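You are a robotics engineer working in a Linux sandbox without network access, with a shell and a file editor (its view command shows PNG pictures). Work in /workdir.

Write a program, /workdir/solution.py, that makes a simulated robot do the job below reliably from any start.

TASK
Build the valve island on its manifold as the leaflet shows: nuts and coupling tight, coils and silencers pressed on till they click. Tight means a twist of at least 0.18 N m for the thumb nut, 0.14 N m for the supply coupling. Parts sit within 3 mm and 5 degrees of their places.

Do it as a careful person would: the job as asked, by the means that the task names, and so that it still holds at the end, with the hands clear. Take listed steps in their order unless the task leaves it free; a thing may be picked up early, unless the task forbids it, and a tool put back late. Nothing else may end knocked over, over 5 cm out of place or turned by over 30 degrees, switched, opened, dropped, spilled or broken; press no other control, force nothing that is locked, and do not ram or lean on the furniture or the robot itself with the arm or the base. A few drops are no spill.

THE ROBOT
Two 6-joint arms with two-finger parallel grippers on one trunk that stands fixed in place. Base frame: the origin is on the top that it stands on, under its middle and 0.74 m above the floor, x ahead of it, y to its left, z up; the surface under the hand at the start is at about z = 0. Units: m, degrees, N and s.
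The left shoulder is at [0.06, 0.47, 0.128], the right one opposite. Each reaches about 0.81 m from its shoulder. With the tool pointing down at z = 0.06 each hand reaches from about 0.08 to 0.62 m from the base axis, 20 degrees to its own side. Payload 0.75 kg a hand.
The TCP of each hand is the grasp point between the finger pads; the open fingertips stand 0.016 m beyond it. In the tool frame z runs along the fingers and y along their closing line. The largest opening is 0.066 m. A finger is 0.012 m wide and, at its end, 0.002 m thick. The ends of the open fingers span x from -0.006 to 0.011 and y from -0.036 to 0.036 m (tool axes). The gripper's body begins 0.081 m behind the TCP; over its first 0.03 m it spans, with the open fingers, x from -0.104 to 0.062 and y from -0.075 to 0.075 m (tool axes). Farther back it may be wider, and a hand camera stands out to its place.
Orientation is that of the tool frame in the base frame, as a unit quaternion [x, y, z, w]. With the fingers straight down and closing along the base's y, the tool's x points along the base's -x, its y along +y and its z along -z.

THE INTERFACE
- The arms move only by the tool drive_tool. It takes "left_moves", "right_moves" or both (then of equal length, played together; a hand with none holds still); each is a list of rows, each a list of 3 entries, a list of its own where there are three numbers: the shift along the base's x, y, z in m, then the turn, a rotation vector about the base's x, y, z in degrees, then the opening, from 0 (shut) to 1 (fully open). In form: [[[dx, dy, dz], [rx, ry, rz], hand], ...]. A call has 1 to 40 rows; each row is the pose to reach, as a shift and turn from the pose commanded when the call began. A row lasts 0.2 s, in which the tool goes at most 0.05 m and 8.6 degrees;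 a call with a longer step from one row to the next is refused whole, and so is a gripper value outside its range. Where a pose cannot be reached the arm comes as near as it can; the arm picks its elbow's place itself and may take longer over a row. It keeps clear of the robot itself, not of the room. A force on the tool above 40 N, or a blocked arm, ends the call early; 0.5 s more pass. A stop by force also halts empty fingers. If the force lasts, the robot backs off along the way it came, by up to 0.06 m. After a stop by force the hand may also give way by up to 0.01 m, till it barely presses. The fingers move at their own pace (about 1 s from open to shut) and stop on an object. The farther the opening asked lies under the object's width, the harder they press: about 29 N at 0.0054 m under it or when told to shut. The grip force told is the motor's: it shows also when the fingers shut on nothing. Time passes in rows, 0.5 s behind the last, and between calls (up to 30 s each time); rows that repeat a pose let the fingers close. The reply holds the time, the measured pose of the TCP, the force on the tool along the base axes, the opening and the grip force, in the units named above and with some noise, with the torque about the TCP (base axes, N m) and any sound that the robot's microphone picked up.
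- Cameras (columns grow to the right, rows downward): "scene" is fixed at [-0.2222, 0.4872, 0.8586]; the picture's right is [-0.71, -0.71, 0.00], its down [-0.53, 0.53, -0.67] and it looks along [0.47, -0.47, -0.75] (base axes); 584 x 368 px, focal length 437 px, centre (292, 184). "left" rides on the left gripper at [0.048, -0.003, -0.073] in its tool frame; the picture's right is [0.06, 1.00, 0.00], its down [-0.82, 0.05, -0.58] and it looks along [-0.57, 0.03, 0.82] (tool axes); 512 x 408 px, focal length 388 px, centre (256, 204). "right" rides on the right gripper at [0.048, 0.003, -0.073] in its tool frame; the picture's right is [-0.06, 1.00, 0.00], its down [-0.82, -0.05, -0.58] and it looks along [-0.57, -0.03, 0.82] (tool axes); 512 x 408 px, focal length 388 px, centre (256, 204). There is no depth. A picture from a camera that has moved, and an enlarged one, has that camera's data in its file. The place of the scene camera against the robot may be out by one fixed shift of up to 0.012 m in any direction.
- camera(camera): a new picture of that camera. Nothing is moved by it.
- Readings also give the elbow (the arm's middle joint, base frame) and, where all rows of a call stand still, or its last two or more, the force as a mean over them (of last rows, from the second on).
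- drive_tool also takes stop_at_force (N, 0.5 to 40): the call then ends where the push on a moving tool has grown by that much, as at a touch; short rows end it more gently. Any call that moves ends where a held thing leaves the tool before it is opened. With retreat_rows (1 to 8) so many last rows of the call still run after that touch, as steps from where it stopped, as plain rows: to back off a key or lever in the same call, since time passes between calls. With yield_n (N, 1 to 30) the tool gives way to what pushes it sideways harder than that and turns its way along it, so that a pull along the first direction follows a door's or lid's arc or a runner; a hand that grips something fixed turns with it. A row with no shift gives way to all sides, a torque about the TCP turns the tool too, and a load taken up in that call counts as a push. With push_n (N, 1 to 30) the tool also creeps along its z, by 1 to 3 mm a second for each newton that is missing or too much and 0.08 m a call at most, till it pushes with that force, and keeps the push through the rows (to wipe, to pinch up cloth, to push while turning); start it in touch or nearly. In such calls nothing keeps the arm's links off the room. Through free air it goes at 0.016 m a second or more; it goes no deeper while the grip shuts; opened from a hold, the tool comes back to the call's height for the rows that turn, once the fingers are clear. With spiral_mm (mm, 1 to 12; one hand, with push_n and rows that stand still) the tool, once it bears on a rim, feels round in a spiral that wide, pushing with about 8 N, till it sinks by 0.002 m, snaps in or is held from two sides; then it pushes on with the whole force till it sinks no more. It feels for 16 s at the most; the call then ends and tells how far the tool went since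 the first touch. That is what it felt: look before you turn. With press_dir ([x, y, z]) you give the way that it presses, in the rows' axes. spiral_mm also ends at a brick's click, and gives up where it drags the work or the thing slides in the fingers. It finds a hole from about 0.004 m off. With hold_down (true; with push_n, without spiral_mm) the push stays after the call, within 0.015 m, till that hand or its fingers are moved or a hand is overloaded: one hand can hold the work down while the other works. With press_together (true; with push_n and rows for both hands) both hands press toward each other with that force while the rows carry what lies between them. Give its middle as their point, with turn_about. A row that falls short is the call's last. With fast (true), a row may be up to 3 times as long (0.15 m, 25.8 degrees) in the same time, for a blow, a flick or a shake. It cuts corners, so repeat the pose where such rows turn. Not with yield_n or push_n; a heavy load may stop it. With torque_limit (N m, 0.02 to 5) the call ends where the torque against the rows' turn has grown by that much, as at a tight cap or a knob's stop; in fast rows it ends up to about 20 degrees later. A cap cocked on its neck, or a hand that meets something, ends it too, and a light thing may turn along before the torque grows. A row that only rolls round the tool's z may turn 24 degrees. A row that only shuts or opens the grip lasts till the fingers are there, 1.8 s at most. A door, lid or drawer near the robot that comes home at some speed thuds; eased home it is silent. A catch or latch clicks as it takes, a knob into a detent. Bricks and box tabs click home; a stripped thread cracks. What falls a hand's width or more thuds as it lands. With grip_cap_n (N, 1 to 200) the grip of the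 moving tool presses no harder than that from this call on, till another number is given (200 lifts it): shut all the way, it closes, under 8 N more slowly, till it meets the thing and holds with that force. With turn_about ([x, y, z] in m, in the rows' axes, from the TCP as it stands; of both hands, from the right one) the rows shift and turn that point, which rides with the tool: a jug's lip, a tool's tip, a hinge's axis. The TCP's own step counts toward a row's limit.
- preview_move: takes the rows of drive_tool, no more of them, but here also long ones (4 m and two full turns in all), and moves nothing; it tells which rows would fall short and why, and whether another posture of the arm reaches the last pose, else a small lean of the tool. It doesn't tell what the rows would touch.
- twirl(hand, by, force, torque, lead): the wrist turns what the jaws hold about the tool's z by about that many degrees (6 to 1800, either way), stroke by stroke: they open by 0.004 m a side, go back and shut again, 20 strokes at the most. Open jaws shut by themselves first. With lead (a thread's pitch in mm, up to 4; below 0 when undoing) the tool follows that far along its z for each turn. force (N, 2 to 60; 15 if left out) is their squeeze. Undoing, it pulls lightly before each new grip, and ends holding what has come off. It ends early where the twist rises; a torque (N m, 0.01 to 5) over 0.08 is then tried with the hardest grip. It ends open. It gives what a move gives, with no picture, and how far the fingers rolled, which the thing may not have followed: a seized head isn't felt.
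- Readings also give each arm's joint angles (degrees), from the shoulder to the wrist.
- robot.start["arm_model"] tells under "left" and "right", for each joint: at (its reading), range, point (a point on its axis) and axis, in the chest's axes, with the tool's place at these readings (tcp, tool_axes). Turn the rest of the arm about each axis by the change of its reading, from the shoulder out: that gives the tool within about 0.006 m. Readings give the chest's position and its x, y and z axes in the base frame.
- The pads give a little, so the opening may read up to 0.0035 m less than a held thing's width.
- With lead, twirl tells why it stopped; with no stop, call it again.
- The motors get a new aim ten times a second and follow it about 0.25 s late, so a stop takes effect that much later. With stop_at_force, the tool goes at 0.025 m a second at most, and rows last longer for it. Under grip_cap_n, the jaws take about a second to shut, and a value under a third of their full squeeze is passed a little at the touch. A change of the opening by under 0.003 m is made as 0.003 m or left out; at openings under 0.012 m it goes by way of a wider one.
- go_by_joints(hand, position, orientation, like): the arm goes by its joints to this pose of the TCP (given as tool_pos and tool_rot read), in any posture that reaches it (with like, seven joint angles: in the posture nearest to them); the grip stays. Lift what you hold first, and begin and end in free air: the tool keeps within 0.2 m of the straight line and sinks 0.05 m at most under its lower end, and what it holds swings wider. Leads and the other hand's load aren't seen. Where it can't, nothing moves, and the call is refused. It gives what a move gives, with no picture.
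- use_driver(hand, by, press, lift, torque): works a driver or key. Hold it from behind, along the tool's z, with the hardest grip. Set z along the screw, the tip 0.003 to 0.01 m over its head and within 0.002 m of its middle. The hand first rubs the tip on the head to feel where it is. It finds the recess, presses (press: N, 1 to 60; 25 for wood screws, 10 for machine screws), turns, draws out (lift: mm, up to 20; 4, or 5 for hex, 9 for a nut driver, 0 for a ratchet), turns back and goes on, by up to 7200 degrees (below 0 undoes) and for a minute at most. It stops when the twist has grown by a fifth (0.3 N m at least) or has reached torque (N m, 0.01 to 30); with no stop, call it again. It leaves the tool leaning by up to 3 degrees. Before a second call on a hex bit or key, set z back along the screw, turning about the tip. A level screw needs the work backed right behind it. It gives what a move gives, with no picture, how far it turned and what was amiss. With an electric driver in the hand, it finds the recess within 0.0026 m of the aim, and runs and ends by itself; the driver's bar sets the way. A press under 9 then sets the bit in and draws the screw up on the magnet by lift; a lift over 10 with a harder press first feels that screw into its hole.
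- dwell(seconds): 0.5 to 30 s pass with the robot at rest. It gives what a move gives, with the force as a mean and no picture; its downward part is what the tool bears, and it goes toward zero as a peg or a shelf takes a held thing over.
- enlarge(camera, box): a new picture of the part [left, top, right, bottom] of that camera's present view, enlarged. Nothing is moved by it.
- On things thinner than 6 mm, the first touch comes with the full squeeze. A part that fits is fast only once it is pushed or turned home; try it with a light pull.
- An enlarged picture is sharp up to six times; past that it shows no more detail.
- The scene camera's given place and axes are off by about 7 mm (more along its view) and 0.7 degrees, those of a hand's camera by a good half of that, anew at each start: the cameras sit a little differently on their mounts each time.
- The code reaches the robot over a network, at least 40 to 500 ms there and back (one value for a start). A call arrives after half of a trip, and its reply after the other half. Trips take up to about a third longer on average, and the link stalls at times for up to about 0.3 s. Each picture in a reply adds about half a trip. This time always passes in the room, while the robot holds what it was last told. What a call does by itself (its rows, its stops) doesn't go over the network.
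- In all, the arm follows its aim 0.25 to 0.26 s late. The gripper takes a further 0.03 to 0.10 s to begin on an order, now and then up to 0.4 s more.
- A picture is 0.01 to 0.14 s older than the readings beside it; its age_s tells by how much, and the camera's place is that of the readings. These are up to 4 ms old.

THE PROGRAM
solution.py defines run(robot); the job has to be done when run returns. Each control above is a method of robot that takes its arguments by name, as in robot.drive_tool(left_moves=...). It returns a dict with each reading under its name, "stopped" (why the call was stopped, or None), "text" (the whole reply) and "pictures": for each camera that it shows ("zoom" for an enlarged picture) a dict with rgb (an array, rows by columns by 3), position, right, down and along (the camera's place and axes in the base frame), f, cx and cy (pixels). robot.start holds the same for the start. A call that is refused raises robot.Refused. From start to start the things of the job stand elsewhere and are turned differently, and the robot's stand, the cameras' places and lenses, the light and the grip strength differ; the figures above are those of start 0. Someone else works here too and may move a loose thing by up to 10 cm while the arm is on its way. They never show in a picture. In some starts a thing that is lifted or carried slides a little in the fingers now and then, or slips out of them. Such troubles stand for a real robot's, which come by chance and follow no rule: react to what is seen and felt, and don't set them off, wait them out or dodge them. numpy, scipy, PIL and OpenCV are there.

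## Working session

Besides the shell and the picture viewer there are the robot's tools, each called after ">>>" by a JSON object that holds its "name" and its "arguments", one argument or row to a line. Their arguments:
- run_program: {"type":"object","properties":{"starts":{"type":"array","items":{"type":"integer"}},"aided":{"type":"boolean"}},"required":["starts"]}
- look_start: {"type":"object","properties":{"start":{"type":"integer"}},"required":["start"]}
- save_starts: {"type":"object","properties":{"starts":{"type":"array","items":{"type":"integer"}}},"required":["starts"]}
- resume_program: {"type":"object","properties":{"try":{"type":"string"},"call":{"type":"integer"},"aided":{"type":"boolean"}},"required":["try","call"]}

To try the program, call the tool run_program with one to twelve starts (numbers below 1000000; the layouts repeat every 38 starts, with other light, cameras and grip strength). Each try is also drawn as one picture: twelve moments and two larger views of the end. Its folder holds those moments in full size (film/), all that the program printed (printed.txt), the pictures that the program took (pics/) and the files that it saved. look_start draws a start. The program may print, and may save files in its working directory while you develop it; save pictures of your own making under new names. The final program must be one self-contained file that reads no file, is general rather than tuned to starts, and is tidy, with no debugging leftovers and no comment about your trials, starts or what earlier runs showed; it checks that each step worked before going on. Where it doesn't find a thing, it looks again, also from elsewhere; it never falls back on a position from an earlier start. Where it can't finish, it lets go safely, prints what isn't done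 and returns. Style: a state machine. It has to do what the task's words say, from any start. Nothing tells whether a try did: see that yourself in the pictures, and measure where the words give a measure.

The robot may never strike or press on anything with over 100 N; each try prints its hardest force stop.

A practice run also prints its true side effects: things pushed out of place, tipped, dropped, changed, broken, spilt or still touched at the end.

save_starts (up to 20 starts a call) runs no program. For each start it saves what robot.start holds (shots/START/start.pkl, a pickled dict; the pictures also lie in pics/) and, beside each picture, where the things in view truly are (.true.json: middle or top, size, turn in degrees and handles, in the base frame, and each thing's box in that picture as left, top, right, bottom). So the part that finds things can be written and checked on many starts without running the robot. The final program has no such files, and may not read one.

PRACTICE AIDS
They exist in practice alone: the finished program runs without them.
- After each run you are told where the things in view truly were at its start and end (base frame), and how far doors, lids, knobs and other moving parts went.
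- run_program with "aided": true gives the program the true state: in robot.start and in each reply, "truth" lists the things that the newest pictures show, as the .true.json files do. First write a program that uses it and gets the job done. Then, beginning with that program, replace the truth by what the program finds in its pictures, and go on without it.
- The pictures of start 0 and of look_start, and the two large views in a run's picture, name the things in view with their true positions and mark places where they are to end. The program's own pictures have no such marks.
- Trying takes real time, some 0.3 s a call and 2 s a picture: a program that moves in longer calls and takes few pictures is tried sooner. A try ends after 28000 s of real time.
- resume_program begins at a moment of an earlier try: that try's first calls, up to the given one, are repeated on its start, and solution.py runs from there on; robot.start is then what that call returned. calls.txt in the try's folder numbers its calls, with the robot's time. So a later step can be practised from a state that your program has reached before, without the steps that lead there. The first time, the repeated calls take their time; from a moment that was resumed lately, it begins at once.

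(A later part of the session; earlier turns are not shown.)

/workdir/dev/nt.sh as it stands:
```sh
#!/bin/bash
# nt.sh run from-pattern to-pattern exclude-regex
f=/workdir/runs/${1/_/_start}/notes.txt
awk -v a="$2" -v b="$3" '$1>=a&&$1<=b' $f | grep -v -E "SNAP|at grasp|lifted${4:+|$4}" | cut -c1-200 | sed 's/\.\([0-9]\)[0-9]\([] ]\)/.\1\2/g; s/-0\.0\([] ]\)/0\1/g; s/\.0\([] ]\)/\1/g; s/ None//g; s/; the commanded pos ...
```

>>> {"name": "run_program", "arguments": {
  "starts": [26,27,28,29,30,31,33,34,36,37],
  "aided": true
}}

```text
start 26: the program ran to its end; ended at 3342 s after 1177 calls; force stops 0; side effects: none; picture: runs/040_start26/film.png
truly, at the start (base frame, m): silver air valve middle [0.091, 0.294, 0.03], turned -28.0 degrees; red air valve middle [0.233, 0.085, 0.03], turned -101.0 degrees; silver air valve middle [0.173, -0.042, 0.03], turned -153.0 degrees; blanking block middle [0.564, 0.178, 0.015], turned -176.0 degrees; clamp bar middle [0.434, -0.138, 0.005], turned 90.0 degrees; thumb nut middle [0.444, 0.01, 0.008], turned 159.0 degrees; thumb nut middle [0.259, 0.223, 0.008], turned 121.0 degrees; solenoid coil middle [0.191, -0.319, 0.014], turned 67.0 degrees; solenoid coil middle [0.277, -0.438, 0.014], turned 3.0 degrees; solenoid coil middle [0.423, -0.358, 0.014], turned 28.0 degrees; exhaust silencer middle [0.168, -0.137, 0.009], turned 67.0 degrees; exhaust silencer middle [0.311, -0.639, 0.009], turned 101.0 degrees; supply coupling middle [0.165, -0.209, 0.012], turned 117.0 degrees; leaflet middle [0.586, -0.091, 0.133], turned -89.0 degrees
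truly, at the end (base frame, m): silver air valve middle [0.295, -0.227, 0.074], turned -90.0 degrees; red air valve middle [0.295, -0.151, 0.074], turned -91.0 degrees; silver air valve middle [0.295, -0.113, 0.074], turned -90.0 degrees; blanking block middle [0.295, -0.189, 0.059], turned -90.0 degrees; clamp bar middle [0.278, -0.171, 0.071], turned -90.0 degrees; thumb nut middle [0.277, -0.268, 0.083], turned 178.0 degrees; thumb nut middle [0.277, -0.072, 0.084], turned 30.0 degrees; solenoid coil middle [0.312, -0.113, 0.092], turned -90.0 degrees; solenoid coil middle [0.312, -0.227, 0.092], turned -90.0 degrees; solenoid coil middle [0.313, -0.151, 0.092], turned -90.0 degrees; exhaust silencer middle [0.32, -0.072, 0.064], turned 78.0 degrees; exhaust silencer middle [0.311, -0.639, 0.009], turned 101.0 degrees; supply coupling middle [0.165, -0.209, 0.012], turned 117.0 degrees
While in 'bring': the part slipped out of the right hand
While in 'bring': the part slipped out of the right hand
Not done: silencer 2, supply coupling

start 27: the program ran to its end; ended at 1818 s after 818 calls; force stops 0; side effects: none; picture: runs/040_start27/film.png
truly, at the start (base frame, m): silver air valve middle [0.442, 0.245, 0.03], turned 17.0 degrees; red air valve middle [0.393, 0.154, 0.03], turned 109.0 degrees; silver air valve middle [0.421, 0.067, 0.03], turned -118.0 degrees; blanking block middle [0.325, 0.451, 0.015], turned -99.0 degrees; clamp bar middle [0.209, 0.301, 0.005], turned 159.0 degrees; thumb nut middle [0.149, 0.071, 0.008], turned -44.0 degrees; solenoid coil middle [0.344, -0.182, 0.014], turned -70.0 degrees; solenoid coil middle [0.151, -0.049, 0.014], turned -8.0 degrees; solenoid coil middle [0.254, -0.391, 0.014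], turned -92.0 degrees; exhaust silencer middle [0.414, -0.079, 0.009], turned -50.0 degrees; exhaust silencer middle [0.371, -0.366, 0.009], turned -64.0 degrees; supply coupling middle [0.205, -0.061, 0.012], turned 3.0 degrees; leaflet middle [0.59, -0.039, 0.133], turned -85.0 degrees
truly, at the end (base frame, m): silver air valve middle [0.295, 0.087, 0.074], turned -89.0 degrees; red air valve middle [0.295, 0.049, 0.074], turned -90.0 degrees; silver air valve middle [0.295, -0.027, 0.074], turned -90.0 degrees; blanking block middle [0.295, 0.011, 0.059], turned -90.0 degrees; clamp bar middle [0.278, 0.03, 0.071], turned -90.0 degrees; thumb nut middle [0.277, -0.068, 0.083], turned -42.0 degrees; thumb nut middle [0.277, 0.128, 0.084], turned -1.0 degrees; solenoid coil middle [0.313, 0.049, 0.092], turned -90.0 degrees; solenoid coil middle [0.313, 0.087, 0.092], turned -90.0 degrees; solenoid coil middle [0.312, -0.027, 0.092], turned -90.0 degrees; exhaust silencer middle [0.32, -0.068, 0.064], turned 14.0 degrees; exhaust silencer middle [0.32, 0.128, 0.064], turned 179.0 degrees; supply coupling middle [0.299, 0.17, 0.063], turned 42.0 degrees
The valve island is built.

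start 28: the program ran to its end; ended at 1974 s after 901 calls; force stops 0; side effects: none; picture: runs/040_start28/film.png
truly, at the start (base frame, m): silver air valve middle [0.362, 0.11, 0.03], turned 114.0 degrees; red air valve middle [0.184, 0.146, 0.03], turned -110.0 degrees; silver air valve middle [0.329, -0.079, 0.03], turned -25.0 degrees; blanking block middle [0.412, 0.252, 0.015], turned 173.0 degrees; clamp bar middle [0.154, 0.078, 0.005], turned 178.0 degrees; thumb nut middle [0.445, 0.334, 0.008], turned 29.0 degrees; thumb nut middle [0.082, 0.297, 0.008], turned -96.0 degrees; solenoid coil middle [0.146, -0.026, 0.014], turned 139.0 degrees; solenoid coil middle [0.051, -0.323, 0.014], turned -135.0 degrees; solenoid coil middle [0.392, -0.287, 0.014], turned -25.0 degrees; exhaust silencer middle [0.264, -0.348, 0.009], turned 50.0 degrees; exhaust silencer middle [0.238, -0.564, 0.009], turned 39.0 degrees; supply coupling middle [0.371, -0.202, 0.012], turned -160.0 degrees; leaflet middle [0.559, -0.17, 0.133], turned -100.0 degrees
truly, at the end (base frame, m): silver air valve middle [0.245, -0.177, 0.074], turned -89.0 degrees; red air valve middle [0.245, -0.101, 0.074], turned -90.0 degrees; silver air valve middle [0.245, -0.063, 0.074], turned -90.0 degrees; blanking block middle [0.245, -0.139, 0.059], turned -90.0 degrees; clamp bar middle [0.228, -0.12, 0.071], turned 90.0 degrees; thumb nut middle [0.227, -0.218, 0.083], turned 1.0 degrees; thumb nut middle [0.227, -0.022, 0.084], turned -41.0 degrees; solenoid coil middle [0.262, -0.063, 0.092], turned -90.0 degrees; solenoid coil middle [0.263, -0.177, 0.092], turned -91.0 degrees; solenoid coil middle [0.263, -0.101, 0.092], turned -90.0 degrees; exhaust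 silencer middle [0.27, -0.218, 0.064], turned -9.0 degrees; exhaust silencer middle [0.27, -0.022, 0.064], turned 143.0 degrees; supply coupling middle [0.249, 0.02, 0.063], turned -88.0 degrees
The valve island is built.

start 29: the program ran to its end; ended at 2197 s after 863 calls; force stops 0; side effects: none; picture: runs/040_start29/film.png
truly, at the start (base frame, m): silver air valve middle [0.405, -0.035, 0.03], turned 139.0 degrees; red air valve middle [0.214, 0.449, 0.03], turned -42.0 degrees; silver air valve middle [0.395, 0.205, 0.03], turned -154.0 degrees; blanking block middle [0.157, 0.308, 0.015], turned 32.0 degrees; clamp bar middle [0.464, 0.422, 0.005], turned -21.0 degrees; thumb nut middle [0.351, 0.284, 0.008], turned 179.0 degrees; thumb nut middle [0.172, -0.024, 0.008], turned -132.0 degrees; solenoid coil middle [0.273, -0.262, 0.014], turned -67.0 degrees; solenoid coil middle [0.408, -0.161, 0.014], turned -109.0 degrees; solenoid coil middle [0.365, -0.28, 0.014], turned 38.0 degrees; exhaust silencer middle [0.076, -0.217, 0.009], turned -67.0 degrees; exhaust silencer middle [0.408, -0.425, 0.009], turned -94.0 degrees; supply coupling middle [0.157, -0.083, 0.012], turned 30.0 degrees; leaflet middle [0.6, 0.063, 0.133], turned -89.0 degrees
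truly, at the end (base frame, m): silver air valve middle [0.295, -0.077, 0.074], turned -90.0 degrees; red air valve middle [0.295, -0.001, 0.074], turned -90.0 degrees; silver air valve middle [0.295, 0.037, 0.074], turned -90.0 degrees; blanking block middle [0.295, -0.039, 0.059], turned -90.0 degrees; clamp bar middle [0.278, -0.02, 0.071], turned -90.0 degrees; thumb nut middle [0.277, -0.118, 0.083], turned 120.0 degrees; thumb nut middle [0.277, 0.078, 0.084], turned -122.0 degrees; solenoid coil middle [0.312, -0.077, 0.092], turned -90.0 degrees; solenoid coil middle [0.312, 0.037, 0.092], turned -90.0 degrees; solenoid coil middle [0.313, -0.001, 0.092], turned -90.0 degrees; exhaust silencer middle [0.32, -0.118, 0.064], turned 132.0 degrees; exhaust silencer middle [0.32, 0.078, 0.064], turned -115.0 degrees; supply coupling middle [0.299, 0.12, 0.063], turned -75.0 degrees
The valve island is built.

start 30: the program ran to its end; ended at 1903 s after 825 calls; force stops 1, the hardest at 40 N; side effects: none; picture: runs/040_start30/film.png
truly, at the start (base frame, m): silver air valve middle [0.347, 0.141, 0.03], turned 38.0 degrees; red air valve middle [0.111, 0.335, 0.03], turned -23.0 degrees; silver air valve middle [0.118, 0.029, 0.03], turned -178.0 degrees; blanking block middle [0.108, 0.209, 0.015], turned 44.0 degrees; clamp bar middle [0.282, 0.395, 0.005], turned -99.0 degrees; thumb nut middle [0.351, 0.019, 0.008], turned -61.0 degrees; thumb nut middle [0.463, 0.302, 0.008], turned 62.0 degrees; solenoid coil middle [0.327, -0.286, 0.014], turned -67.0 degrees; solenoid coil middle [0.012, -0.241, 0.014], turned 164.0 degrees; exhaust silencer middle [0.263, -0.361, 0.009], turned -179.0 degrees; exhaust silencer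 middle [0.194, -0.3, 0.009], turned -62.0 degrees; supply coupling middle [0.405, -0.18, 0.012], turned -15.0 degrees; leaflet middle [0.563, -0.016, 0.133], turned -98.0 degrees
truly, at the end (base frame, m): silver air valve middle [0.245, 0.037, 0.074], turned -90.0 degrees; red air valve middle [0.245, -0.001, 0.074], turned -90.0 degrees; silver air valve middle [0.245, -0.077, 0.074], turned -91.0 degrees; blanking block middle [0.245, -0.039, 0.059], turned -90.0 degrees; clamp bar middle [0.228, -0.019, 0.071], turned 90.0 degrees; thumb nut middle [0.227, -0.118, 0.083], turned 65.0 degrees; thumb nut middle [0.227, 0.078, 0.084], turned 95.0 degrees; solenoid coil middle [0.262, 0.037, 0.092], turned -89.0 degrees; solenoid coil middle [0.263, -0.001, 0.092], turned -90.0 degrees; solenoid coil middle [0.262, -0.077, 0.092], turned -90.0 degrees; exhaust silencer middle [0.27, -0.118, 0.064], turned 41.0 degrees; exhaust silencer middle [0.27, 0.078, 0.064], turned 151.0 degrees; supply coupling middle [0.249, 0.12, 0.063], turned -76.0 degrees
The valve island is built.

start 31: the program ran to its end; ended at 1911 s after 827 calls; force stops 0; side effects: none; picture: runs/040_start31/film.png
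truly, at the start (base frame, m): silver air valve middle [0.402, 0.082, 0.03], turned -94.0 degrees; red air valve middle [0.344, 0.311, 0.03], turned -167.0 degrees; silver air valve middle [0.135, 0.168, 0.03], turned 73.0 degrees; blanking block middle [0.106, 0.262, 0.015], turned 27.0 degrees; clamp bar middle [0.223, 0.367, 0.005], turned -127.0 degrees; thumb nut middle [0.371, 0.016, 0.008], turned -25.0 degrees; thumb nut middle [0.186, 0.24, 0.008], turned 97.0 degrees; solenoid coil middle [0.463, -0.347, 0.014], turned -164.0 degrees; solenoid coil middle [0.304, -0.495, 0.014], turned 58.0 degrees; solenoid coil middle [0.345, -0.239, 0.014], turned 140.0 degrees; exhaust silencer middle [0.415, -0.235, 0.009], turned -2.0 degrees; exhaust silencer middle [0.206, -0.334, 0.009], turned 136.0 degrees; supply coupling middle [0.277, -0.269, 0.012], turned -170.0 degrees; leaflet middle [0.57, -0.042, 0.133], turned -84.0 degrees
truly, at the end (base frame, m): silver air valve middle [0.245, -0.077, 0.074], turned -90.0 degrees; red air valve middle [0.245, -0.001, 0.074], turned -90.0 degrees; silver air valve middle [0.245, 0.037, 0.074], turned -90.0 degrees; blanking block middle [0.245, -0.039, 0.059], turned -90.0 degrees; clamp bar middle [0.228, -0.02, 0.071], turned 90.0 degrees; thumb nut middle [0.227, -0.118, 0.083], turned -105.0 degrees; thumb nut middle [0.227, 0.078, 0.084], turned 134.0 degrees; solenoid coil middle [0.263, -0.001, 0.092], turned -90.0 degrees; solenoid coil middle [0.262, -0.077, 0.092], turned -91.0 degrees; solenoid coil middle [0.262, 0.037, 0.092], turned -90.0 degrees; exhaust silencer middle [0.27, -0.118, 0.064], turned 135.0 degrees; exhaust silencer middle [0.27, 0.078, 0.064], turned -152.0 degrees; supply coupling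 middle [0.249, 0.12, 0.063], turned -10.0 degrees
The valve island is built.

start 33: the program ran to its end; ended at 2215 s after 1009 calls; force stops 0; side effects: none; picture: runs/040_start33/film.png
truly, at the start (base frame, m): silver air valve middle [0.137, -0.145, 0.03], turned -142.0 degrees; red air valve middle [0.124, 0.154, 0.03], turned 104.0 degrees; silver air valve middle [0.028, 0.163, 0.03], turned 164.0 degrees; blanking block middle [0.144, 0.254, 0.015], turned 121.0 degrees; clamp bar middle [0.363, 0.297, 0.005], turned 44.0 degrees; thumb nut middle [0.359, 0.028, 0.008], turned 65.0 degrees; thumb nut middle [0.354, 0.139, 0.008], turned -162.0 degrees; solenoid coil middle [0.155, -0.01, 0.014], turned 153.0 degrees; solenoid coil middle [0.328, -0.498, 0.014], turned 39.0 degrees; solenoid coil middle [0.095, -0.252, 0.014], turned 51.0 degrees; exhaust silencer middle [0.294, -0.277, 0.009], turned -10.0 degrees; exhaust silencer middle [0.232, -0.231, 0.009], turned 156.0 degrees; supply coupling middle [0.152, -0.348, 0.012], turned 157.0 degrees; leaflet middle [0.514, -0.08, 0.133], turned -86.0 degrees
truly, at the end (base frame, m): silver air valve middle [0.245, -0.127, 0.074], turned -90.0 degrees; red air valve middle [0.245, -0.051, 0.074], turned -90.0 degrees; silver air valve middle [0.245, -0.013, 0.074], turned -90.0 degrees; blanking block middle [0.245, -0.089, 0.059], turned -90.0 degrees; clamp bar middle [0.228, -0.069, 0.071], turned -90.0 degrees; thumb nut middle [0.227, -0.168, 0.083], turned -2.0 degrees; thumb nut middle [0.227, 0.028, 0.084], turned 149.0 degrees; solenoid coil middle [0.263, -0.127, 0.092], turned -90.0 degrees; solenoid coil middle [0.263, -0.013, 0.092], turned -90.0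 degrees; solenoid coil middle [0.263, -0.051, 0.092], turned -90.0 degrees; exhaust silencer middle [0.27, 0.028, 0.064], turned -141.0 degrees; exhaust silencer middle [0.27, -0.168, 0.064], turned -1.0 degrees; supply coupling middle [0.249, 0.07, 0.063], turned -16.0 degrees
While in 'bring': the part slipped out of the left hand
While in 'grasp': the part slipped out of the right hand
While in 'bring': no room to turn the supply coupling
The valve island is built.

start 34: the program ran to its end; ended at 2226 s after 937 calls; force stops 0; side effects: none; picture: runs/040_start34/film.png
truly, at the start (base frame, m): silver air valve middle [0.433, -0.047, 0.03], turned 65.0 degrees; red air valve middle [0.476, 0.177, 0.03], turned -86.0 degrees; silver air valve middle [0.053, 0.238, 0.03], turned 93.0 degrees; blanking block middle [0.258, 0.141, 0.015], turned 122.0 degrees; clamp bar middle [0.447, 0.317, 0.005], turned -83.0 degrees; thumb nut middle [0.325, 0.121, 0.008], turned 108.0 degrees; thumb nut middle [0.202, 0.045, 0.008], turned -110.0 degrees; solenoid coil middle [0.317, -0.518, 0.014], turned 84.0 degrees; solenoid coil middle [0.428, -0.154, 0.014], turned -81.0 degrees; solenoid coil middle [0.39, -0.259, 0.014], turned -135.0 degrees; exhaust silencer middle [0.131, -0.259, 0.009], turned -165.0 degrees; exhaust silencer middle [0.379, -0.395, 0.009], turned 103.0 degrees; supply coupling middle [0.179, -0.353, 0.012], turned 166.0 degrees; leaflet middle [0.608, -0.162, 0.133], turned -80.0 degrees
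truly, at the end (base frame, m): silver air valve middle [0.295, -0.063, 0.074], turned -90.0 degrees; red air valve middle [0.295, -0.101, 0.074], turned -90.0 degrees; silver air valve middle [0.295, -0.177, 0.074], turned -89.0 degrees; blanking block middle [0.295, -0.139, 0.059], turned -90.0 degrees; clamp bar middle [0.277, -0.119, 0.071], turned 90.0 degrees; thumb nut middle [0.277, -0.218, 0.083], turned 108.0 degrees; thumb nut middle [0.277, -0.022, 0.084], turned 159.0 degrees; solenoid coil middle [0.312, -0.177, 0.092], turned -90.0 degrees; solenoid coil middle [0.313, -0.063, 0.092], turned -90.0 degrees; solenoid coil middle [0.313, -0.101, 0.092], turned -90.0 degrees; exhaust silencer middle [0.32, -0.022, 0.064], turned -160.0 degrees; supply coupling middle [0.299, 0.02, 0.063], turned 44.0 degrees
The valve island is built.

start 36: the program ran to its end; ended at 2064 s after 851 calls; force stops 0; side effects: none; picture: runs/040_start36/film.png
truly, at the start (base frame, m): silver air valve middle [0.243, 0.166, 0.03], turned 176.0 degrees; red air valve middle [0.128, -0.04, 0.03], turned -139.0 degrees; silver air valve middle [0.418, -0.096, 0.03], turned 29.0 degrees; blanking block middle [0.183, 0.039, 0.015], turned -97.0 degrees; clamp bar middle [0.371, 0.149, 0.005], turned -124.0 degrees; thumb nut middle [0.316, 0.362, 0.008], turned 145.0 degrees; thumb nut middle [0.095, 0.255, 0.008], turned 90.0 degrees; solenoid coil middle [0.27, -0.362, 0.014], turned -129.0 degrees; solenoid coil middle [0.374, -0.388, 0.014], turned -72.0 degrees; solenoid coil middle [0.193, -0.293, 0.014], turned -25.0 degrees; exhaust silencer middle [0.338, -0.448, 0.009], turned 48.0 degrees; exhaust silencer middle [0.127, -0.325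, 0.009], turned -134.0 degrees; supply coupling middle [0.253, -0.442, 0.012], turned 100.0 degrees; leaflet middle [0.59, -0.102, 0.133], turned -97.0 degrees
truly, at the end (base frame, m): silver air valve middle [0.295, -0.227, 0.074], turned -90.0 degrees; red air valve middle [0.295, -0.151, 0.074], turned -90.0 degrees; silver air valve middle [0.295, -0.113, 0.074], turned -90.0 degrees; blanking block middle [0.295, -0.189, 0.059], turned -90.0 degrees; clamp bar middle [0.278, -0.169, 0.071], turned 90.0 degrees; thumb nut middle [0.277, -0.268, 0.083], turned 130.0 degrees; thumb nut middle [0.277, -0.072, 0.084], turned -51.0 degrees; solenoid coil middle [0.312, -0.151, 0.092], turned -90.0 degrees; solenoid coil middle [0.312, -0.227, 0.092], turned -90.0 degrees; solenoid coil middle [0.312, -0.113, 0.092], turned -90.0 degrees; exhaust silencer middle [0.32, -0.072, 0.064], turned -85.0 degrees; exhaust silencer middle [0.32, -0.268, 0.064], turned -161.0 degrees; supply coupling middle [0.299, -0.03, 0.063], turned -133.0 degrees
The valve island is built.

start 37: the program ran to its end; ended at 2081 s after 894 calls; force stops 0; side effects: none; picture: runs/040_start37/film.png
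truly, at the start (base frame, m): silver air valve middle [0.409, -0.075, 0.03], turned 148.0 degrees; red air valve middle [0.3, 0.329, 0.03], turned 44.0 degrees; silver air valve middle [0.339, 0.157, 0.03], turned -128.0 degrees; blanking block middle [0.279, 0.258, 0.015], turned 130.0 degrees; clamp bar middle [0.43, 0.283, 0.005], turned 99.0 degrees; thumb nut middle [0.17, -0.015, 0.008], turned 23.0 degrees; thumb nut middle [0.196, 0.367, 0.008], turned -154.0 degrees; solenoid coil middle [0.377, -0.364, 0.014], turned -120.0 degrees; solenoid coil middle [0.187, -0.076, 0.014], turned -24.0 degrees; exhaust silencer middle [0.404, -0.14, 0.009], turned 158.0 degrees; exhaust silencer middle [0.208, -0.202, 0.009], turned 95.0 degrees; supply coupling middle [0.23, -0.386, 0.012], turned 97.0 degrees; leaflet middle [0.599, 0.04, 0.133], turned -87.0 degrees
truly, at the end (base frame, m): silver air valve middle [0.295, -0.013, 0.074], turned -90.0 degrees; red air valve middle [0.295, -0.051, 0.074], turned -90.0 degrees; silver air valve middle [0.295, -0.127, 0.074], turned -89.0 degrees; blanking block middle [0.295, -0.089, 0.059], turned -90.0 degrees; clamp bar middle [0.278, -0.07, 0.071], turned 90.0 degrees; thumb nut middle [0.277, 0.028, 0.084], turned 55.0 degrees; thumb nut middle [0.277, -0.168, 0.083], turned -76.0 degrees; solenoid coil middle [0.312, -0.013, 0.092], turned -90.0 degrees; solenoid coil middle [0.312, -0.051, 0.092], turned -90.0 degrees; solenoid coil middle [0.313, -0.127, 0.092], turned -90.0 degrees; exhaust silencer middle [0.32, 0.028, 0.064], turned -151.0 degrees; exhaust silencer middle [0.32, -0.168, 0.064], turned 46.0 degrees; supply coupling middle [0.299, 0.07, 0.063], turned -93.0 degrees
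The valve island is built.
```

```bash
cd /workdir/dev; ./nt.sh 040_26 0 110 "STATE" | cut -c1-150 | grep -E "guess|identify|cannot"; ./nt.sh 040_26 0 3000 "XXX" | grep -n -E "MOVE|TROUBLE" | tail -8 | cut -c1-150
```

```text
56 guess [428 -360] coil 105.92
56 guess [563 183] blanking block 106.82
56 guess [284 -441] coil 84.99
56 guess [218 87] red valve 68.54
56 guess [443 12] thumb nut 60.75
56 guess [257 225] thumb nut 38.32
56 guess [98 309] silver valve 58.25
56 guess [503 561] supply coupling 10.36
56 guess [599 -321] blanking block 29.78
56 guess [185 -54] silver valve 30.38
56 guess [206 -324] coil 66.47
56 guess [167 -141] silencer 64.74
56 guess [368 591] supply coupling 7.64
56 guess [587 558] blanking block 29.66
56 guess [167 -207] supply coupling 28.76
60 identify [169.8 -135.8] silencer 57.3 0.6 0.8 6.6 18.1 up [-1 0 0] TRUE silenc d1 z9 yaw67 tilt94
62 identify [194.1 -318.1] coil 84.6 0.8 0.8 30.6 23.7 up [0 0 1] TRUE coil d3 z14 yaw67 tilt0
64 identify [281 -436.9] coil 102.1 0.8 0.8 35 37.5 up [0 0 1] TRUE coil d4 z14 yaw3 tilt0
66 identify [426.5 -355.5] coil 93.5 0.8 0.8 29.7 30.8 up [0 0 1] TRUE coil d5 z14 yaw28 tilt0
68 identify [436 -136] clamp bar 228.1 0.6 0.9 0 0 up [0 0 1] TRUE clamp  d3 z5 yaw90 tilt0
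70 identify [445.4 13.1] thumb nut 93.4 0.8 0.8 16.5 0 up [0 0 1] TRUE thumb  d4 z8 yaw159 tilt0
73 identify [233.2 87.7] red valve 132.5 0.7 0.8 18.7 0 up [0 0 1] TRUE red va d2 z30 yaw-101 tilt0
75 identify [89.2 295.5] silver valve 82.6 0.7 0.8 42 41.8 up [0 0 1] TRUE silver d3 z30 yaw-28 tilt0
77 identify [563.8 182.1] blanking block 128.7 0.8 0.8 40.2 51.3 up [0 0 1] TRUE blanki d4 z15 yaw-176 tilt0
79 identify [257.3 225.7] thumb nut 98.9 0.8 0.8 18.3 0 up [0 0 1] TRUE thumb  d3 z8 yaw121 tilt0
81 identify [173.5 -41.2] silver valve 72.4 0.6 0.7 47.9 55.9 up [0 0 1] TRUE silver d1 z30 yaw-153 tilt0
84 identify [167.6 -208.1] supply coupling 44.1 0.7 0.8 9.9 2.1 up [-1 0 0] TRUE supply d3 z12 yaw117 tilt90
86 identify [581.7 -310.1] blanking block 2.4 0.2 0 -12.3 -7.7 up [0 0 1] TRUE coil d172 z14 yaw28 tilt0
89 identify [609 579.1] blanking block 63.8 0.3 0.4 14.3 55 up [0 0 1] TRUE blanki d410 z15 yaw-176 tilt0
91 identify [609 579.1] blanking block 30.6 0.3 0.4 0.8 20.8 up [0 0 1] TRUE blanki d421 z15 yaw-176 tilt0
94 identify [609 579.1] blanking block 4 0.2 0.3 -7.2 -5.5 up [0 0 1] TRUE blanki d421 z15 yaw-176 tilt0
96 identify [502 551.7] supply coupling -13.2 0.2 0.2 -30.4 -15.2 up [-1 0 0] TRUE blanki d381 z15 yaw-176 tilt0
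98 identify [355.5 569.4] supply coupling -13.8 0.2 0.2 -29.4 -20.1 up [-1 0 0] TRUE thumb  d345 z8 yaw121 tilt0
443:571 TROUBLE the part slipped out of the right hand
452:583 MOVE coil on station 2 right 0 0.7 False [426.6 -355.2] [307.6 -148.6 78]
482:606 MOVE coil on station 4 right 219 10.3 True [341.1 -543.8] [465.6 -416.7 0]
494:622 MOVE coil on station 4 right 0 0.1 False [463.8 -420.1] [308.2 -224.6 78]
528:648 MOVE silencer 1 right 406 18.6 True [187.5 -143.7] [140.2 -16.8 10.1]
540:664 MOVE silencer 1 left 211 6.9 True [151.3 -0.4] [110 -60 0]
552:684 MOVE silencer 1 right 20 0 False [110.1 -61] [321 -69.5 44]
582:715 MOVE silencer 2 right 217 10.1 True [168.8 -135.9] [103.1 0.2 10.1]
```

```bash
cd /workdir/dev; ./nt.sh 040_26 715 1200 "STATE" | cut -c1-150 | grep -v -E "guess" | head -70; grep -n -E "^def grid|^def odd_places|^def from_above|^def middling|TABLE|AREA" ../src/*.py
```

```text
715 inspect silencer 1 0.7 0.8 [-0.3 0 0.2 -0.4 0 -10.7] (0.8 0.8 0.6 0.4 0.29)
715    TRUE [320 -72 64] 78 0
715 MOVE silencer 2 right 217 10.1 True [168.8 -135.9] [103.1 0.2 10.1]
717 hover silencer -24.7 0.1 TRUE supply d73 z12 yaw117 tilt90
723 identify [159.2 -212.1] supply coupling 43.9 0.7 0.7 9.5 3.6 up [-1 0 0] TRUE supply d3 z12 yaw117 tilt90
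726 identify [197 258] supply coupling -19.7 0.2 0.2 -20.3 -22.9 up [-1 0 0] TRUE thumb  d364 z84 yaw30 tilt0
763 identify [597.5 580.7] blanking block 63.8 0.3 0.4 20.4 40.1 up [0 0 1] TRUE silenc d715 z64 yaw78 tilt0
765 identify [597.5 580.7] blanking block 30.3 0.3 0.4 12.2 25.1 up [0 0 1] TRUE silenc d724 z64 yaw78 tilt0
768 identify [597.5 580.7] blanking block 2.8 0.2 0.3 -7 -0.1 up [0 0 1] TRUE silenc d724 z64 yaw78 tilt0
770 identify [620.5 564.8] silver valve 15.1 0.4 0.4 -10 2 up [1 0 0] TRUE silenc d697 z64 yaw78 tilt0
772 identify [620.5 564.8] silver valve 9.1 0.3 0.4 -2 -8.9 up [-1 0 0] TRUE silenc d691 z64 yaw78 tilt0
774 identify [511.2 582.8] silver valve 21.7 0.3 0.4 10.6 20.6 up [-1 0 0] TRUE silenc d678 z64 yaw78 tilt0
776 identify [511.2 582.8] silver valve -7 0.2 0.3 -8.7 -9.8 up [0 -1 0] TRUE silenc d666 z64 yaw78 tilt0
778 identify [416.9 558.4] silver valve -5.2 0.2 0.3 -15.2 -5.3 up [0 0.7 -0.6] TRUE silenc d633 z64 yaw78 tilt0
782 identify [582.8 -311.8] blanking block 23 0.1 0 13.1 21.4 up [0 0 1] TRUE coil d294 z92 yaw-90 tilt0
784 identify [567.3 -312.3] blanking block 30.7 0.2 0 10.7 27.6 up [0 0 1] TRUE coil d290 z92 yaw-90 tilt0
787 identify [358 618.2] blanking block 49.2 0.2 0.3 22.3 44.5 up [0 0 1] TRUE silenc d702 z64 yaw78 tilt0
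789 identify [358 618.2] blanking block 45.9 0.2 0.4 13.6 38.8 up [0 0 1] TRUE silenc d707 z64 yaw78 tilt0
791 identify [358 618.2] blanking block 13 0.2 0.3 -2.2 8.1 up [0 0 1] TRUE silenc d707 z64 yaw78 tilt0
793 identify [27.5 186.1] supply coupling -26.9 0.1 0.1 -28.2 -27.1 up [-1 0 0] TRUE thumb  d355 z84 yaw30 tilt0
831 identify [309.5 577.9] blanking block 45.7 0.2 0.3 18.8 42 up [0 0 1] TRUE silenc d657 z64 yaw78 tilt0
833 identify [309.5 577.9] blanking block 51.3 0.2 0.4 19.6 41.8 up [0 0 1] TRUE silenc d663 z64 yaw78 tilt0
835 identify [309.5 577.9] blanking block 14.4 0.2 0.3 -2.9 9.1 up [0 0 1] TRUE silenc d663 z64 yaw78 tilt0
837 identify [595.5 593.5] silver valve 9.8 0.3 0.4 4.5 8.3 up [-1 0 0] TRUE silenc d708 z64 yaw78 tilt0
840 identify [595.5 593.5] blanking block 19.9 0.2 0.3 2.4 6.1 up [0 0 1] TRUE silenc d698 z64 yaw78 tilt0
842 identify [629.3 588.5] blanking block 53.4 0.3 0.5 53 36.6 up [0 0 1] TRUE silenc d714 z64 yaw78 tilt0
845 identify [629.3 588.5] silver valve 9.2 0.3 0.4 1.5 4.4 up [1 0 0] TRUE silenc d717 z64 yaw78 tilt0
847 identify [423.6 580.7] silver valve -20 0.1 0.2 -23 -22.2 up [0 -1 0] TRUE silenc d662 z64 yaw78 tilt0
849 identify [202.2 555.8] silver valve 1.8 0.3 0.3 -13.9 -3.5 up [-1 0 0] TRUE thumb  d620 z84 yaw30 tilt0
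851 identify [316 571.5] supply coupling -13.5 0.2 0.2 -22.4 -21.6 up [-1 0 0] TRUE silenc d627 z64 yaw78 tilt0
853 identify [517.8 607.2] silver valve 15.4 0.3 0.4 7.3 8.1 up [1 0 0] TRUE silenc d725 z64 yaw78 tilt0
855 identify [517.8 607.2] silver valve -15.4 0.2 0.3 -16.1 -18.9 up [0 0.7 -0.6] TRUE silenc d705 z64 yaw78 tilt0
857 identify [524.5 558.3] silver valve 2 0.3 0.3 -11.9 -1.5 up [1 0 0] TRUE silenc d660 z64 yaw78 tilt0
861 identify [570.5 -315.6] blanking block 30.3 0.2 0 15 28.3 up [0 0 1] TRUE coil d290 z92 yaw-90 tilt0
864 identify [32 174] silver valve -12.7 0 0.1 -21.3 -18.4 up [0 -1 0] TRUE thumb  d316 z84 yaw30 tilt0
901 identify [608 578.5] blanking block 65.7 0.3 0.4 19.2 55.8 up [0 0 1] TRUE silenc d717 z64 yaw78 tilt0
903 identify [608 578.5] blanking block 30 0.3 0.4 12 23.3 up [0 0 1] TRUE silenc d721 z64 yaw78 tilt0
906 identify [608 578.5] blanking block 3.9 0.2 0.3 -9.6 -4.3 up [0 0 1] TRUE silenc d721 z64 yaw78 tilt0
908 identify [608.8 619.3] silver valve -22 0.1 0.1 -24.5 -31.2 up [0 -1 0] TRUE silenc d738 z64 yaw78 tilt0
912 identify [577.9 -309.1] blanking block 29 0.2 0 16 24.1 up [0 0 1] TRUE coil d293 z92 yaw-90 tilt0
915 identify [379.9 570.5] blanking block 46.6 0.2 0.3 19.5 41.6 up [0 0 1] TRUE silenc d661 z64 yaw78 tilt0
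917 identify [379.9 570.5] blanking block 46.6 0.3 0.4 7.6 41.6 up [0 0 1] TRUE silenc d660 z64 yaw78 tilt0
919 identify [379.9 570.5] blanking block 13.5 0.2 0.3 -4.8 4.9 up [0 0 1] TRUE silenc d660 z64 yaw78 tilt0
921 identify [495.7 563.5] silver valve 6.6 0.2 0.4 4.5 3.2 up [-1 0 0] TRUE silenc d675 z64 yaw78 tilt0
923 identify [495.7 563.5] silver valve 9 0.3 0.3 -10.3 3.4 up [1 0 0] TRUE silenc d642 z64 yaw78 tilt0
961 identify [619.5 565] blanking block 61.9 0.3 0.4 30.8 55.5 up [0 0 1] TRUE silenc d717 z64 yaw78 tilt0
963 identify [619.5 565] blanking block 20.7 0.2 0.4 2.3 10.7 up [0 0 1] TRUE silenc d710 z64 yaw78 tilt0
966 identify [619.5 565] blanking block 3.3 0.2 0.3 -11.9 -1.4 up [0 0 1] TRUE silenc d711 z64 yaw78 tilt0
968 identify [510.3 578.8] silver valve -17.1 0.1 0.2 -19.5 -18.2 up [0 -1 0] TRUE silenc d683 z64 yaw78 tilt0
970 identify [592 564.7] silver valve 13 0.3 0.4 -5.3 7.5 up [1 0 0] TRUE silenc d679 z64 yaw78 tilt0
972 identify [592 564.7] silver valve -12.1 0.2 0.3 -13.1 -16.1 up [-1 0 0] TRUE silenc d672 z64 yaw78 tilt0
974 identify [384.1 563.8] blanking block 42 0.4 0.4 23.7 19.9 up [0 0 1] TRUE silenc d653 z64 yaw78 tilt0
976 identify [384.1 563.8] blanking block 0 0.2 0.3 -5.6 -15.4 up [0 0 1] TRUE silenc d653 z64 yaw78 tilt0
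978 identify [362.2 573.3] supply coupling -17.2 0.2 0.2 -22 -22.9 up [-1 0 0] TRUE silenc d630 z64 yaw78 tilt0
980 identify [208.5 558.8] silver valve -0.8 0.3 0.3 -13.7 -3 up [-1 0 0] TRUE thumb  d624 z84 yaw30 tilt0
982 identify [56.7 175.2] silver valve -20.6 0 0.1 -22.8 -33.8 up [0 0.7 -0.6] TRUE thumb  d360 z84 yaw30 tilt0
985 identify [582.7 -311.9] blanking block 24.6 0.2 0 14.7 20.2 up [0 0 1] TRUE coil d301 z92 yaw-90 tilt0
987 identify [533 -405] supply coupling -19.8 0.1 0 -22.1 -20 up [-1 0 0] TRUE coil d310 z92 yaw-90 tilt0
1024 identify [581.2 580.5] blanking block 67.9 0.3 0.4 21.2 47.2 up [0 0 1] TRUE silenc d712 z64 yaw78 tilt0
1026 identify [581.2 580.5] blanking block 45.4 0.3 0.4 13.5 28.8 up [0 0 1] TRUE silenc d702 z64 yaw78 tilt0
1029 identify [581.2 580.5] blanking block 3.7 0.2 0.3 -6 3 up [0 0 1] TRUE silenc d714 z64 yaw78 tilt0
1031 identify [600 582.6] supply coupling -13.9 0.2 0.2 -19.1 -24.9 up [-1 0 0] TRUE silenc d705 z64 yaw78 tilt0
1033 identify [380.3 581.6] silver valve 29.4 0.4 0.5 -10.2 -17.3 up [0 0.7 -0.6] TRUE silenc d635 z64 yaw78 tilt0
1035 identify [380.3 581.6] silver valve -9.6 0.2 0.4 -16.4 -22.9 up [0 0.7 -0.6] TRUE silenc d637 z64 yaw78 tilt0
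1037 identify [338.8 582.7] silver valve -20.6 0.1 0.2 -25.1 -23.4 up [0 -1 0] TRUE silenc d656 z64 yaw78 tilt0
1039 identify [506.3 597.7] blanking block 22.7 0.3 0.4 15.5 9.2 up [0 0 1] TRUE silenc d675 z64 yaw78 tilt0
1041 identify [506.3 597.7] blanking block -10.8 0.2 0.3 -15.1 -19.7 up [0 0 1] TRUE silenc d675 z64 yaw78 tilt0
1043 identify [475.8 578.6] silver valve -4.7 0.2 0.3 -22.2 -32.3 up [0 0.7 -0.6] TRUE silenc d641 z64 yaw78 tilt0
1047 identify [564.4 -316] blanking block 30.6 0.2 0 10.5 30.3 up [0 0 1] TRUE coil d291 z92 yaw-90 tilt0
1050 identify [314.8 571.3] blanking block 50 0.2 0.3 20.3 44 up [0 0 1] TRUE silenc d655 z64 yaw78 tilt0
../src/h_map.py:7:TABLE = (-40, 680, -660, 660)
../src/h_map.py:36:def grid(cell):
../src/h_map.py:37:    xs, ys = np.arange(TABLE[0], TABLE[1], cell), np.arange(TABLE[2], TABLE[3], cell)
../src/h_map.py:41:def from_above(view, z, cell, hidden, image=None):
../src/h_map.py:51:def middling(maps):
../src/i_parts.py:28:        small = cv2.resize(rgb, None, fx=0.25, fy=0.25, interpolation=cv2.INTER_AREA)
../src/i_parts.py:29:        free = cv2.resize((hidden | black).astype(np.float32), small.shape[1::-1], interpolation=cv2.INTER_AREA) == 0
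../src/i_parts.py:87:def odd_places(colours):
../src/i_parts.py:92:    peaks = (odd == maximum_filter(odd, size=13)) & (odd > 0.12) & within(*np.moveaxis(grid(3), -1, 0), TABLE, -25)
../src/m_moves.py:8:TABLE_PLAY, SEAT_PLAY, TURN_PLAYS = 14, 4, (16, 10, 6)
../src/m_moves.py:9:PICK_PLAYS, PICK_COSTS = (TABLE_PLAY, 8, 5), (0, 3, 6)
../src/m_moves.py:70:        at_stop, onward = self.costs(stops, TABLE_PLAY, most_skew=skew) + 0.5 * tight[:, None], self.finish
../src/n_hand.py:169:        self.release(TABLE_PLAY)
```

```bash
cd /workdir; cat src/h_map.py; sed -n 1,95p src/i_parts.py
```

```text
# ---------------------------------------------------------------------------------------------
# The table from above: where the manifold and the leaflet stand, and where else something lies.
# ---------------------------------------------------------------------------------------------

TABLE = (-40, 680, -660, 660)


def cover(view, shape, T, grow=0):
    """The pixels of a view that a shape covers."""
    mask = np.zeros(view.rgb.shape[:2], np.uint8)
    for hull in shape.hulls:
        c = apply(inv(view.camera) @ T, hull[4])
        front, back = c[c[:, 2] > 10], c[c[:, 2] <= 10]
        if len(front):
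            cuts = [a + (back - a) * ((a[2] - 10) / (a[2] - back[:, 2:])) for a in front]
            c = np.vstack([front] + cuts)
            outline = cv2.convexHull((view.centre + view.f * c[:, :2] / c[:, 2:]).astype(np.float32))
            cv2.fillConvexPoly(mask, np.round(outline).astype(np.int32), 1)
    return cv2.dilate(mask, cv2.getStructuringElement(cv2.MORPH_ELLIPSE, (2 * grow + 1,) * 2)) > 0


def own_fingers(view, margin=1.5):
    return fingers(round(view.width)), view.camera @ inv(view.arm.mount), margin


def covered(view, things, grow):
    return np.any([cover(view, shape, T, grow) for shape, T, *_ in things + [own_fingers(view)]], axis=0)


def robot_stands(arms):
    return [(MAST, np.eye(4))] + [(ARM_STAND, shift(*arm.chain.shoulder[:2])) for arm in arms]


def grid(cell):
    xs, ys = np.arange(TABLE[0], TABLE[1], cell), np.arange(TABLE[2], TABLE[3], cell)
    return np.stack(np.meshgrid(xs, ys, indexing="ij"), -1).astype(float)


def from_above(view, z, cell, hidden, image=None):
    """The view's colours (or another image of it) on the level z, NaN where it shows none."""
    image = view.blurred(cell / 3) if image is None else image
    cells = grid(cell)
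    pixels, depth = view.project(np.dstack([cells, np.full(cells.shape[:2], z)]))
    seen = view.inside(pixels) & (depth > 30)
    column, row = np.moveaxis(np.clip(np.round(pixels), 0, view.size - 1).astype(int), -1, 0)
    return np.where((seen & ~hidden[row, column])[..., None], image[row, column], np.nan)


def middling(maps):
    return np.ma.median(np.ma.masked_invalid(maps), axis=0).filled(np.nan)


def best_places(layers, angles, cell):
    """Poses on the table, best first, at which the kernels fit their maps: (map, kernel) pairs,
    each kernel a function of x and y in the thing's frame."""
    cells, found = grid(cell), []
    span = np.arange(-260, 260 + cell, cell)
    around = np.stack(np.meshgrid(span, span, 0, indexing="ij"), -1)[:, :, 0]
    for angle in angles:
        x, y, _ = np.moveaxis(apply(spin(Z, -angle), around), -1, 0)
        score = sum(cv2.filter2D(np.nan_to_num(image).astype(np.float32), -1, kernel(x, y).astype(np.float32),
                                 borderType=cv2.BORDER_CONSTANT) for image, kernel in layers)
        at = np.unravel_index(np.argmax(score), score.shape)
        found.append((score[at], place_on_table(*cells[at], angle)))
    return [T for _, T in sorted(found, key=lambda item: -item[0])]


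def within(x, y, box, grow=0):
    return (x > box[0] - grow) & (x < box[1] + grow) & (y > box[2] - grow) & (y < box[3] + grow)


def evenly(mask):
    return mask / mask.sum()


def guess_manifold(views, stands):
    """A light block within a black rim, within the grey table."""
    low, high = (np.array([from_above(view, z, 4, covered(view, stands, 4)).mean(2) for view in views]) for z in (10, DECK))
    dark = np.clip((70 - np.fmin.reduce(low)) / 25, -1, 1)
    light = np.clip((np.fmax.reduce(high) - 120) / 40, -1, 1)
    layers = [(dark, lambda x, y: evenly(within(x, y, PLATE) & ~within(x, y, BLOCK))
               - 0.7 * evenly(within(x, y, PLATE, 24) & ~within(x, y, PLATE, 8))),
              (light, lambda x, y: 0.5 * evenly(within(x, y, BLOCK)))]
    return best_places(layers, np.arange(0, 180, 2.5), 4)[0]


def guess_leaflet(views, things):
    """Paper, lighter and warmer than the table, that begins at a straight foot."""
    maps = [from_above(view, 0, 4, covered(view, things, 4)) for view in views]
    colour = middling(maps)
    colour = colour / np.nanmedian(colour, axis=(0, 1))
    paper = np.clip(2 * (colour[..., 0] - 1.15) + 6 * (colour[..., 0] - colour[..., 2] - 0.08), -1, 1)
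    face = (-210, 210, 0, 40)
    layers = [(paper, lambda x, y: evenly(within(x, y, face)) - 0.7 * evenly(within(x, y, (-210, 210, -30, 0)))
               - 0.3 * evenly(within(x, y, (-240, 240, -30, 30)) & (np.abs(x) > 210)))]
    return best_places(layers, np.arange(-150, -30, 1.5), 4)[0]


def guess_tape(views, things):
    """A yellow line along the table."""
    colour = middling([from_above(view, 0, 4, covered(view, things, 4)) for view in views])
    yellow = ramp((colour[..., 0] - colour[..., 2]) / colour.sum(2), 0.1, 0.3)
    line = (-6, 6, -250, 250)
    return best_places([(yellow, lambda x, y: evenly(within(x, y, line)))], np.arange(-15, 15.5, 1), 4)[0]


# ---------------------------------------------------------------------------------------------
# Recognising the loose parts by their colours and their edges.
# ---------------------------------------------------------------------------------------------

def sharp_edges(view):
    """For each pixel and each of eight directions: whether a sharp edge runs near it (0 to 255).
    Shadows and the table's sheen are soft and do not show."""
    rgb = view.rgb.astype(np.float32) * view.gain
    fine = cv2.GaussianBlur(rgb, (0, 0), 0.9) - cv2.GaussianBlur(rgb, (0, 0), 2.7)
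    slope = (cv2.Sobel(fine, -1, 1, 0) + 1j * cv2.Sobel(fine, -1, 0, 1)) / 4
    slope = np.take_along_axis(slope, np.abs(slope).argmax(2)[..., None], 2)[..., 0]
    strength = 255 * np.abs(slope) ** 2 / (np.abs(slope) ** 2 + 50)
    near = max(1, round(1.6 * view.f * abs(view.camera[2, 2]) / view.camera[2, 3]))
    disc = cv2.getStructuringElement(cv2.MORPH_ELLIPSE, (2 * near + 1,) * 2)
    layers = ((strength * np.cos(np.angle(slope) - k * np.pi / 8) ** 4).astype(np.uint8) for k in range(8))
    return np.dstack([cv2.GaussianBlur(cv2.dilate(layer, disc), (0, 0), near / 2) for layer in layers])


class Colours:
    """How each pixel of a view differs from the bare table, and how well it suits each look.
    Nothing tells where it is `hidden`, only colours tell before `black` things, and yellow tells
    nothing on the `tape`."""

    def __init__(self, view, hidden, black, tape):
        rgb = view.blurred(0.7) + 4
        small = cv2.resize(rgb, None, fx=0.25, fy=0.25, interpolation=cv2.INTER_AREA)
        free = cv2.resize((hidden | black).astype(np.float32), small.shape[1::-1], interpolation=cv2.INTER_AREA) == 0
        free &= (np.ptp(small, axis=2) < 0.3 * small.mean(2)) & (small.mean(2) > 45)
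        table = usual = np.median(small[free], axis=0) if free.any() else np.full(3, 120.0)
        sigma = 0.25 * 30 * view.f / view.camera[2, 3]
        for tolerance in (0.5, 0.25, 0.18):
            weight = (free & (np.abs(np.log(small / table)).max(2) < tolerance)).astype(np.float32)
            table = ((cv2.GaussianBlur(small * weight[..., None], (0, 0), sigma) + 0.01 * usual)
                     / (cv2.GaussianBlur(weight, (0, 0), sigma) + 0.01)[..., None])
        r, g, b = np.moveaxis(rgb / cv2.resize(table, rgb.shape[1::-1]), -1, 0)
        level, warmth = (r + g + b) / 3, (r - b) / (r + b + 0.3)
        hue = (g - b) / np.maximum(r - b, 0.05)
        warm, cool = ramp(warmth, 0.08, 0.22), ramp(warmth, -0.12, -0.25)
        grey = 1 - warm - cool
        dark, light = grey * ramp(level, 0.72, 0.45), grey * ramp(level, 1.12, 1.4)
        plain = grey - dark - light
        suits = {
            "black": dark - 0.25 * plain - 0.5 * light - warm - cool,
            "white": light + 0.05 * plain - 0.1 * dark - warm - cool,
            "metal": 0.6 * light + 0.3 * dark - 0.05 * plain - warm - cool,
            "brass": warm * (2 * ramp(hue, 0.4, 0.65) - 0.7) - 0.7 * plain - 0.3 * dark - cool,
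            "amber": warm * (2 * ramp(hue, 0.15, 0.35) * ramp(hue, 0.9, 0.72) - 0.7) - 0.7 * plain - 0.3 * (dark + light) - cool,
            "red": warm * (2.3 * ramp(hue, 0.35, 0.15) - 0.8) - 0.7 * plain - 0.3 * (dark + light) - cool,
            "blue": 1.3 * cool - 0.6 * plain - warm,
            "bore": dark,
        }
        telling = (~hidden * (1 - tape * warm * ramp(hue, 0.6, 0.68)))[..., None]
        suits = np.dstack([suits[look] * (~black | (look in ("brass", "amber", "red", "blue"))) for look in LOOKS])
        self.suits = (suits * telling).astype(np.float16)
        self.odd = (np.dstack([np.where(black, 1 - grey, 1 - plain), cool]) * telling).astype(np.float32)
        self.view, self.hidden, self.edges = view, hidden, sharp_edges(view)

    def at(self, image, pixels, layers):
        """For an array of pixels (point, place, 2): the image's values, each point's in its own layer."""
        column, row = np.moveaxis(np.clip(np.round(pixels), 0, self.view.size - 1).astype(int), -1, 0)
        return image[row, column, layers.astype(int)[:, None]] * self.view.inside(pixels)

    def share_seen(self, place, radius=24):
        """How much of the table round a place the view shows."""
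        pixels, depth = self.view.project(np.c_[place + np.vstack([circle(radius, 12), circle(radius / 3, 6)]), np.full(18, 10)])
        column, row = np.clip(pixels, 0, self.view.size - 1).astype(int).T
        return (self.view.inside(pixels) & (depth > 30) & ~self.hidden[row, column]).mean()

    def sharpness(self, contour, shifts):
        """For each of a contour's points and each shift (pixels): whether a sharp edge runs along it (0 to 1)."""
        directions = np.round(np.arctan2(contour.normal[:, 1], contour.normal[:, 0]) * 8 / np.pi) % 8
        return self.at(self.edges, contour.pixels[:, None] + shifts, directions) / 255

    def score(self, shape, T, shifts):
        """For each shift of its image (pixels): the area (mm2) on which the shape's colours show."""
        eye = apply(inv(T), self.view.camera[:3, 3])
        facing = np.einsum("ij,ij->i", unit(eye - shape.spots[:, :3]), shape.spots[:, 3:6])
        spots, facing = shape.spots[facing > 0.15], facing[facing > 0.15]
        shown = ~shape.hides(eye, spots[:, :3] + 0.05 * spots[:, 3:6], -0.02)
        spots, facing = spots[shown], facing[shown]
        pixels = self.view.project(apply(T, spots[:, :3]))[0][:, None] + shifts
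        return (facing * spots[:, 6]) @ self.at(self.suits, pixels, spots[:, 7])


def odd_places(colours):
    """Places on the table where something is to be seen, the clearest first."""
    odd = middling([from_above(c.view, 10, 3, c.hidden, c.odd)[..., 0] for c in colours])
    odd = cv2.GaussianBlur(np.nan_to_num(odd).astype(np.float32), (0, 0), 2.6)
    odd -= median_filter(odd, size=(1, 61))
    peaks = (odd == maximum_filter(odd, size=13)) & (odd > 0.12) & within(*np.moveaxis(grid(3), -1, 0), TABLE, -25)
    return grid(3)[peaks][np.argsort(-odd[peaks])]
```

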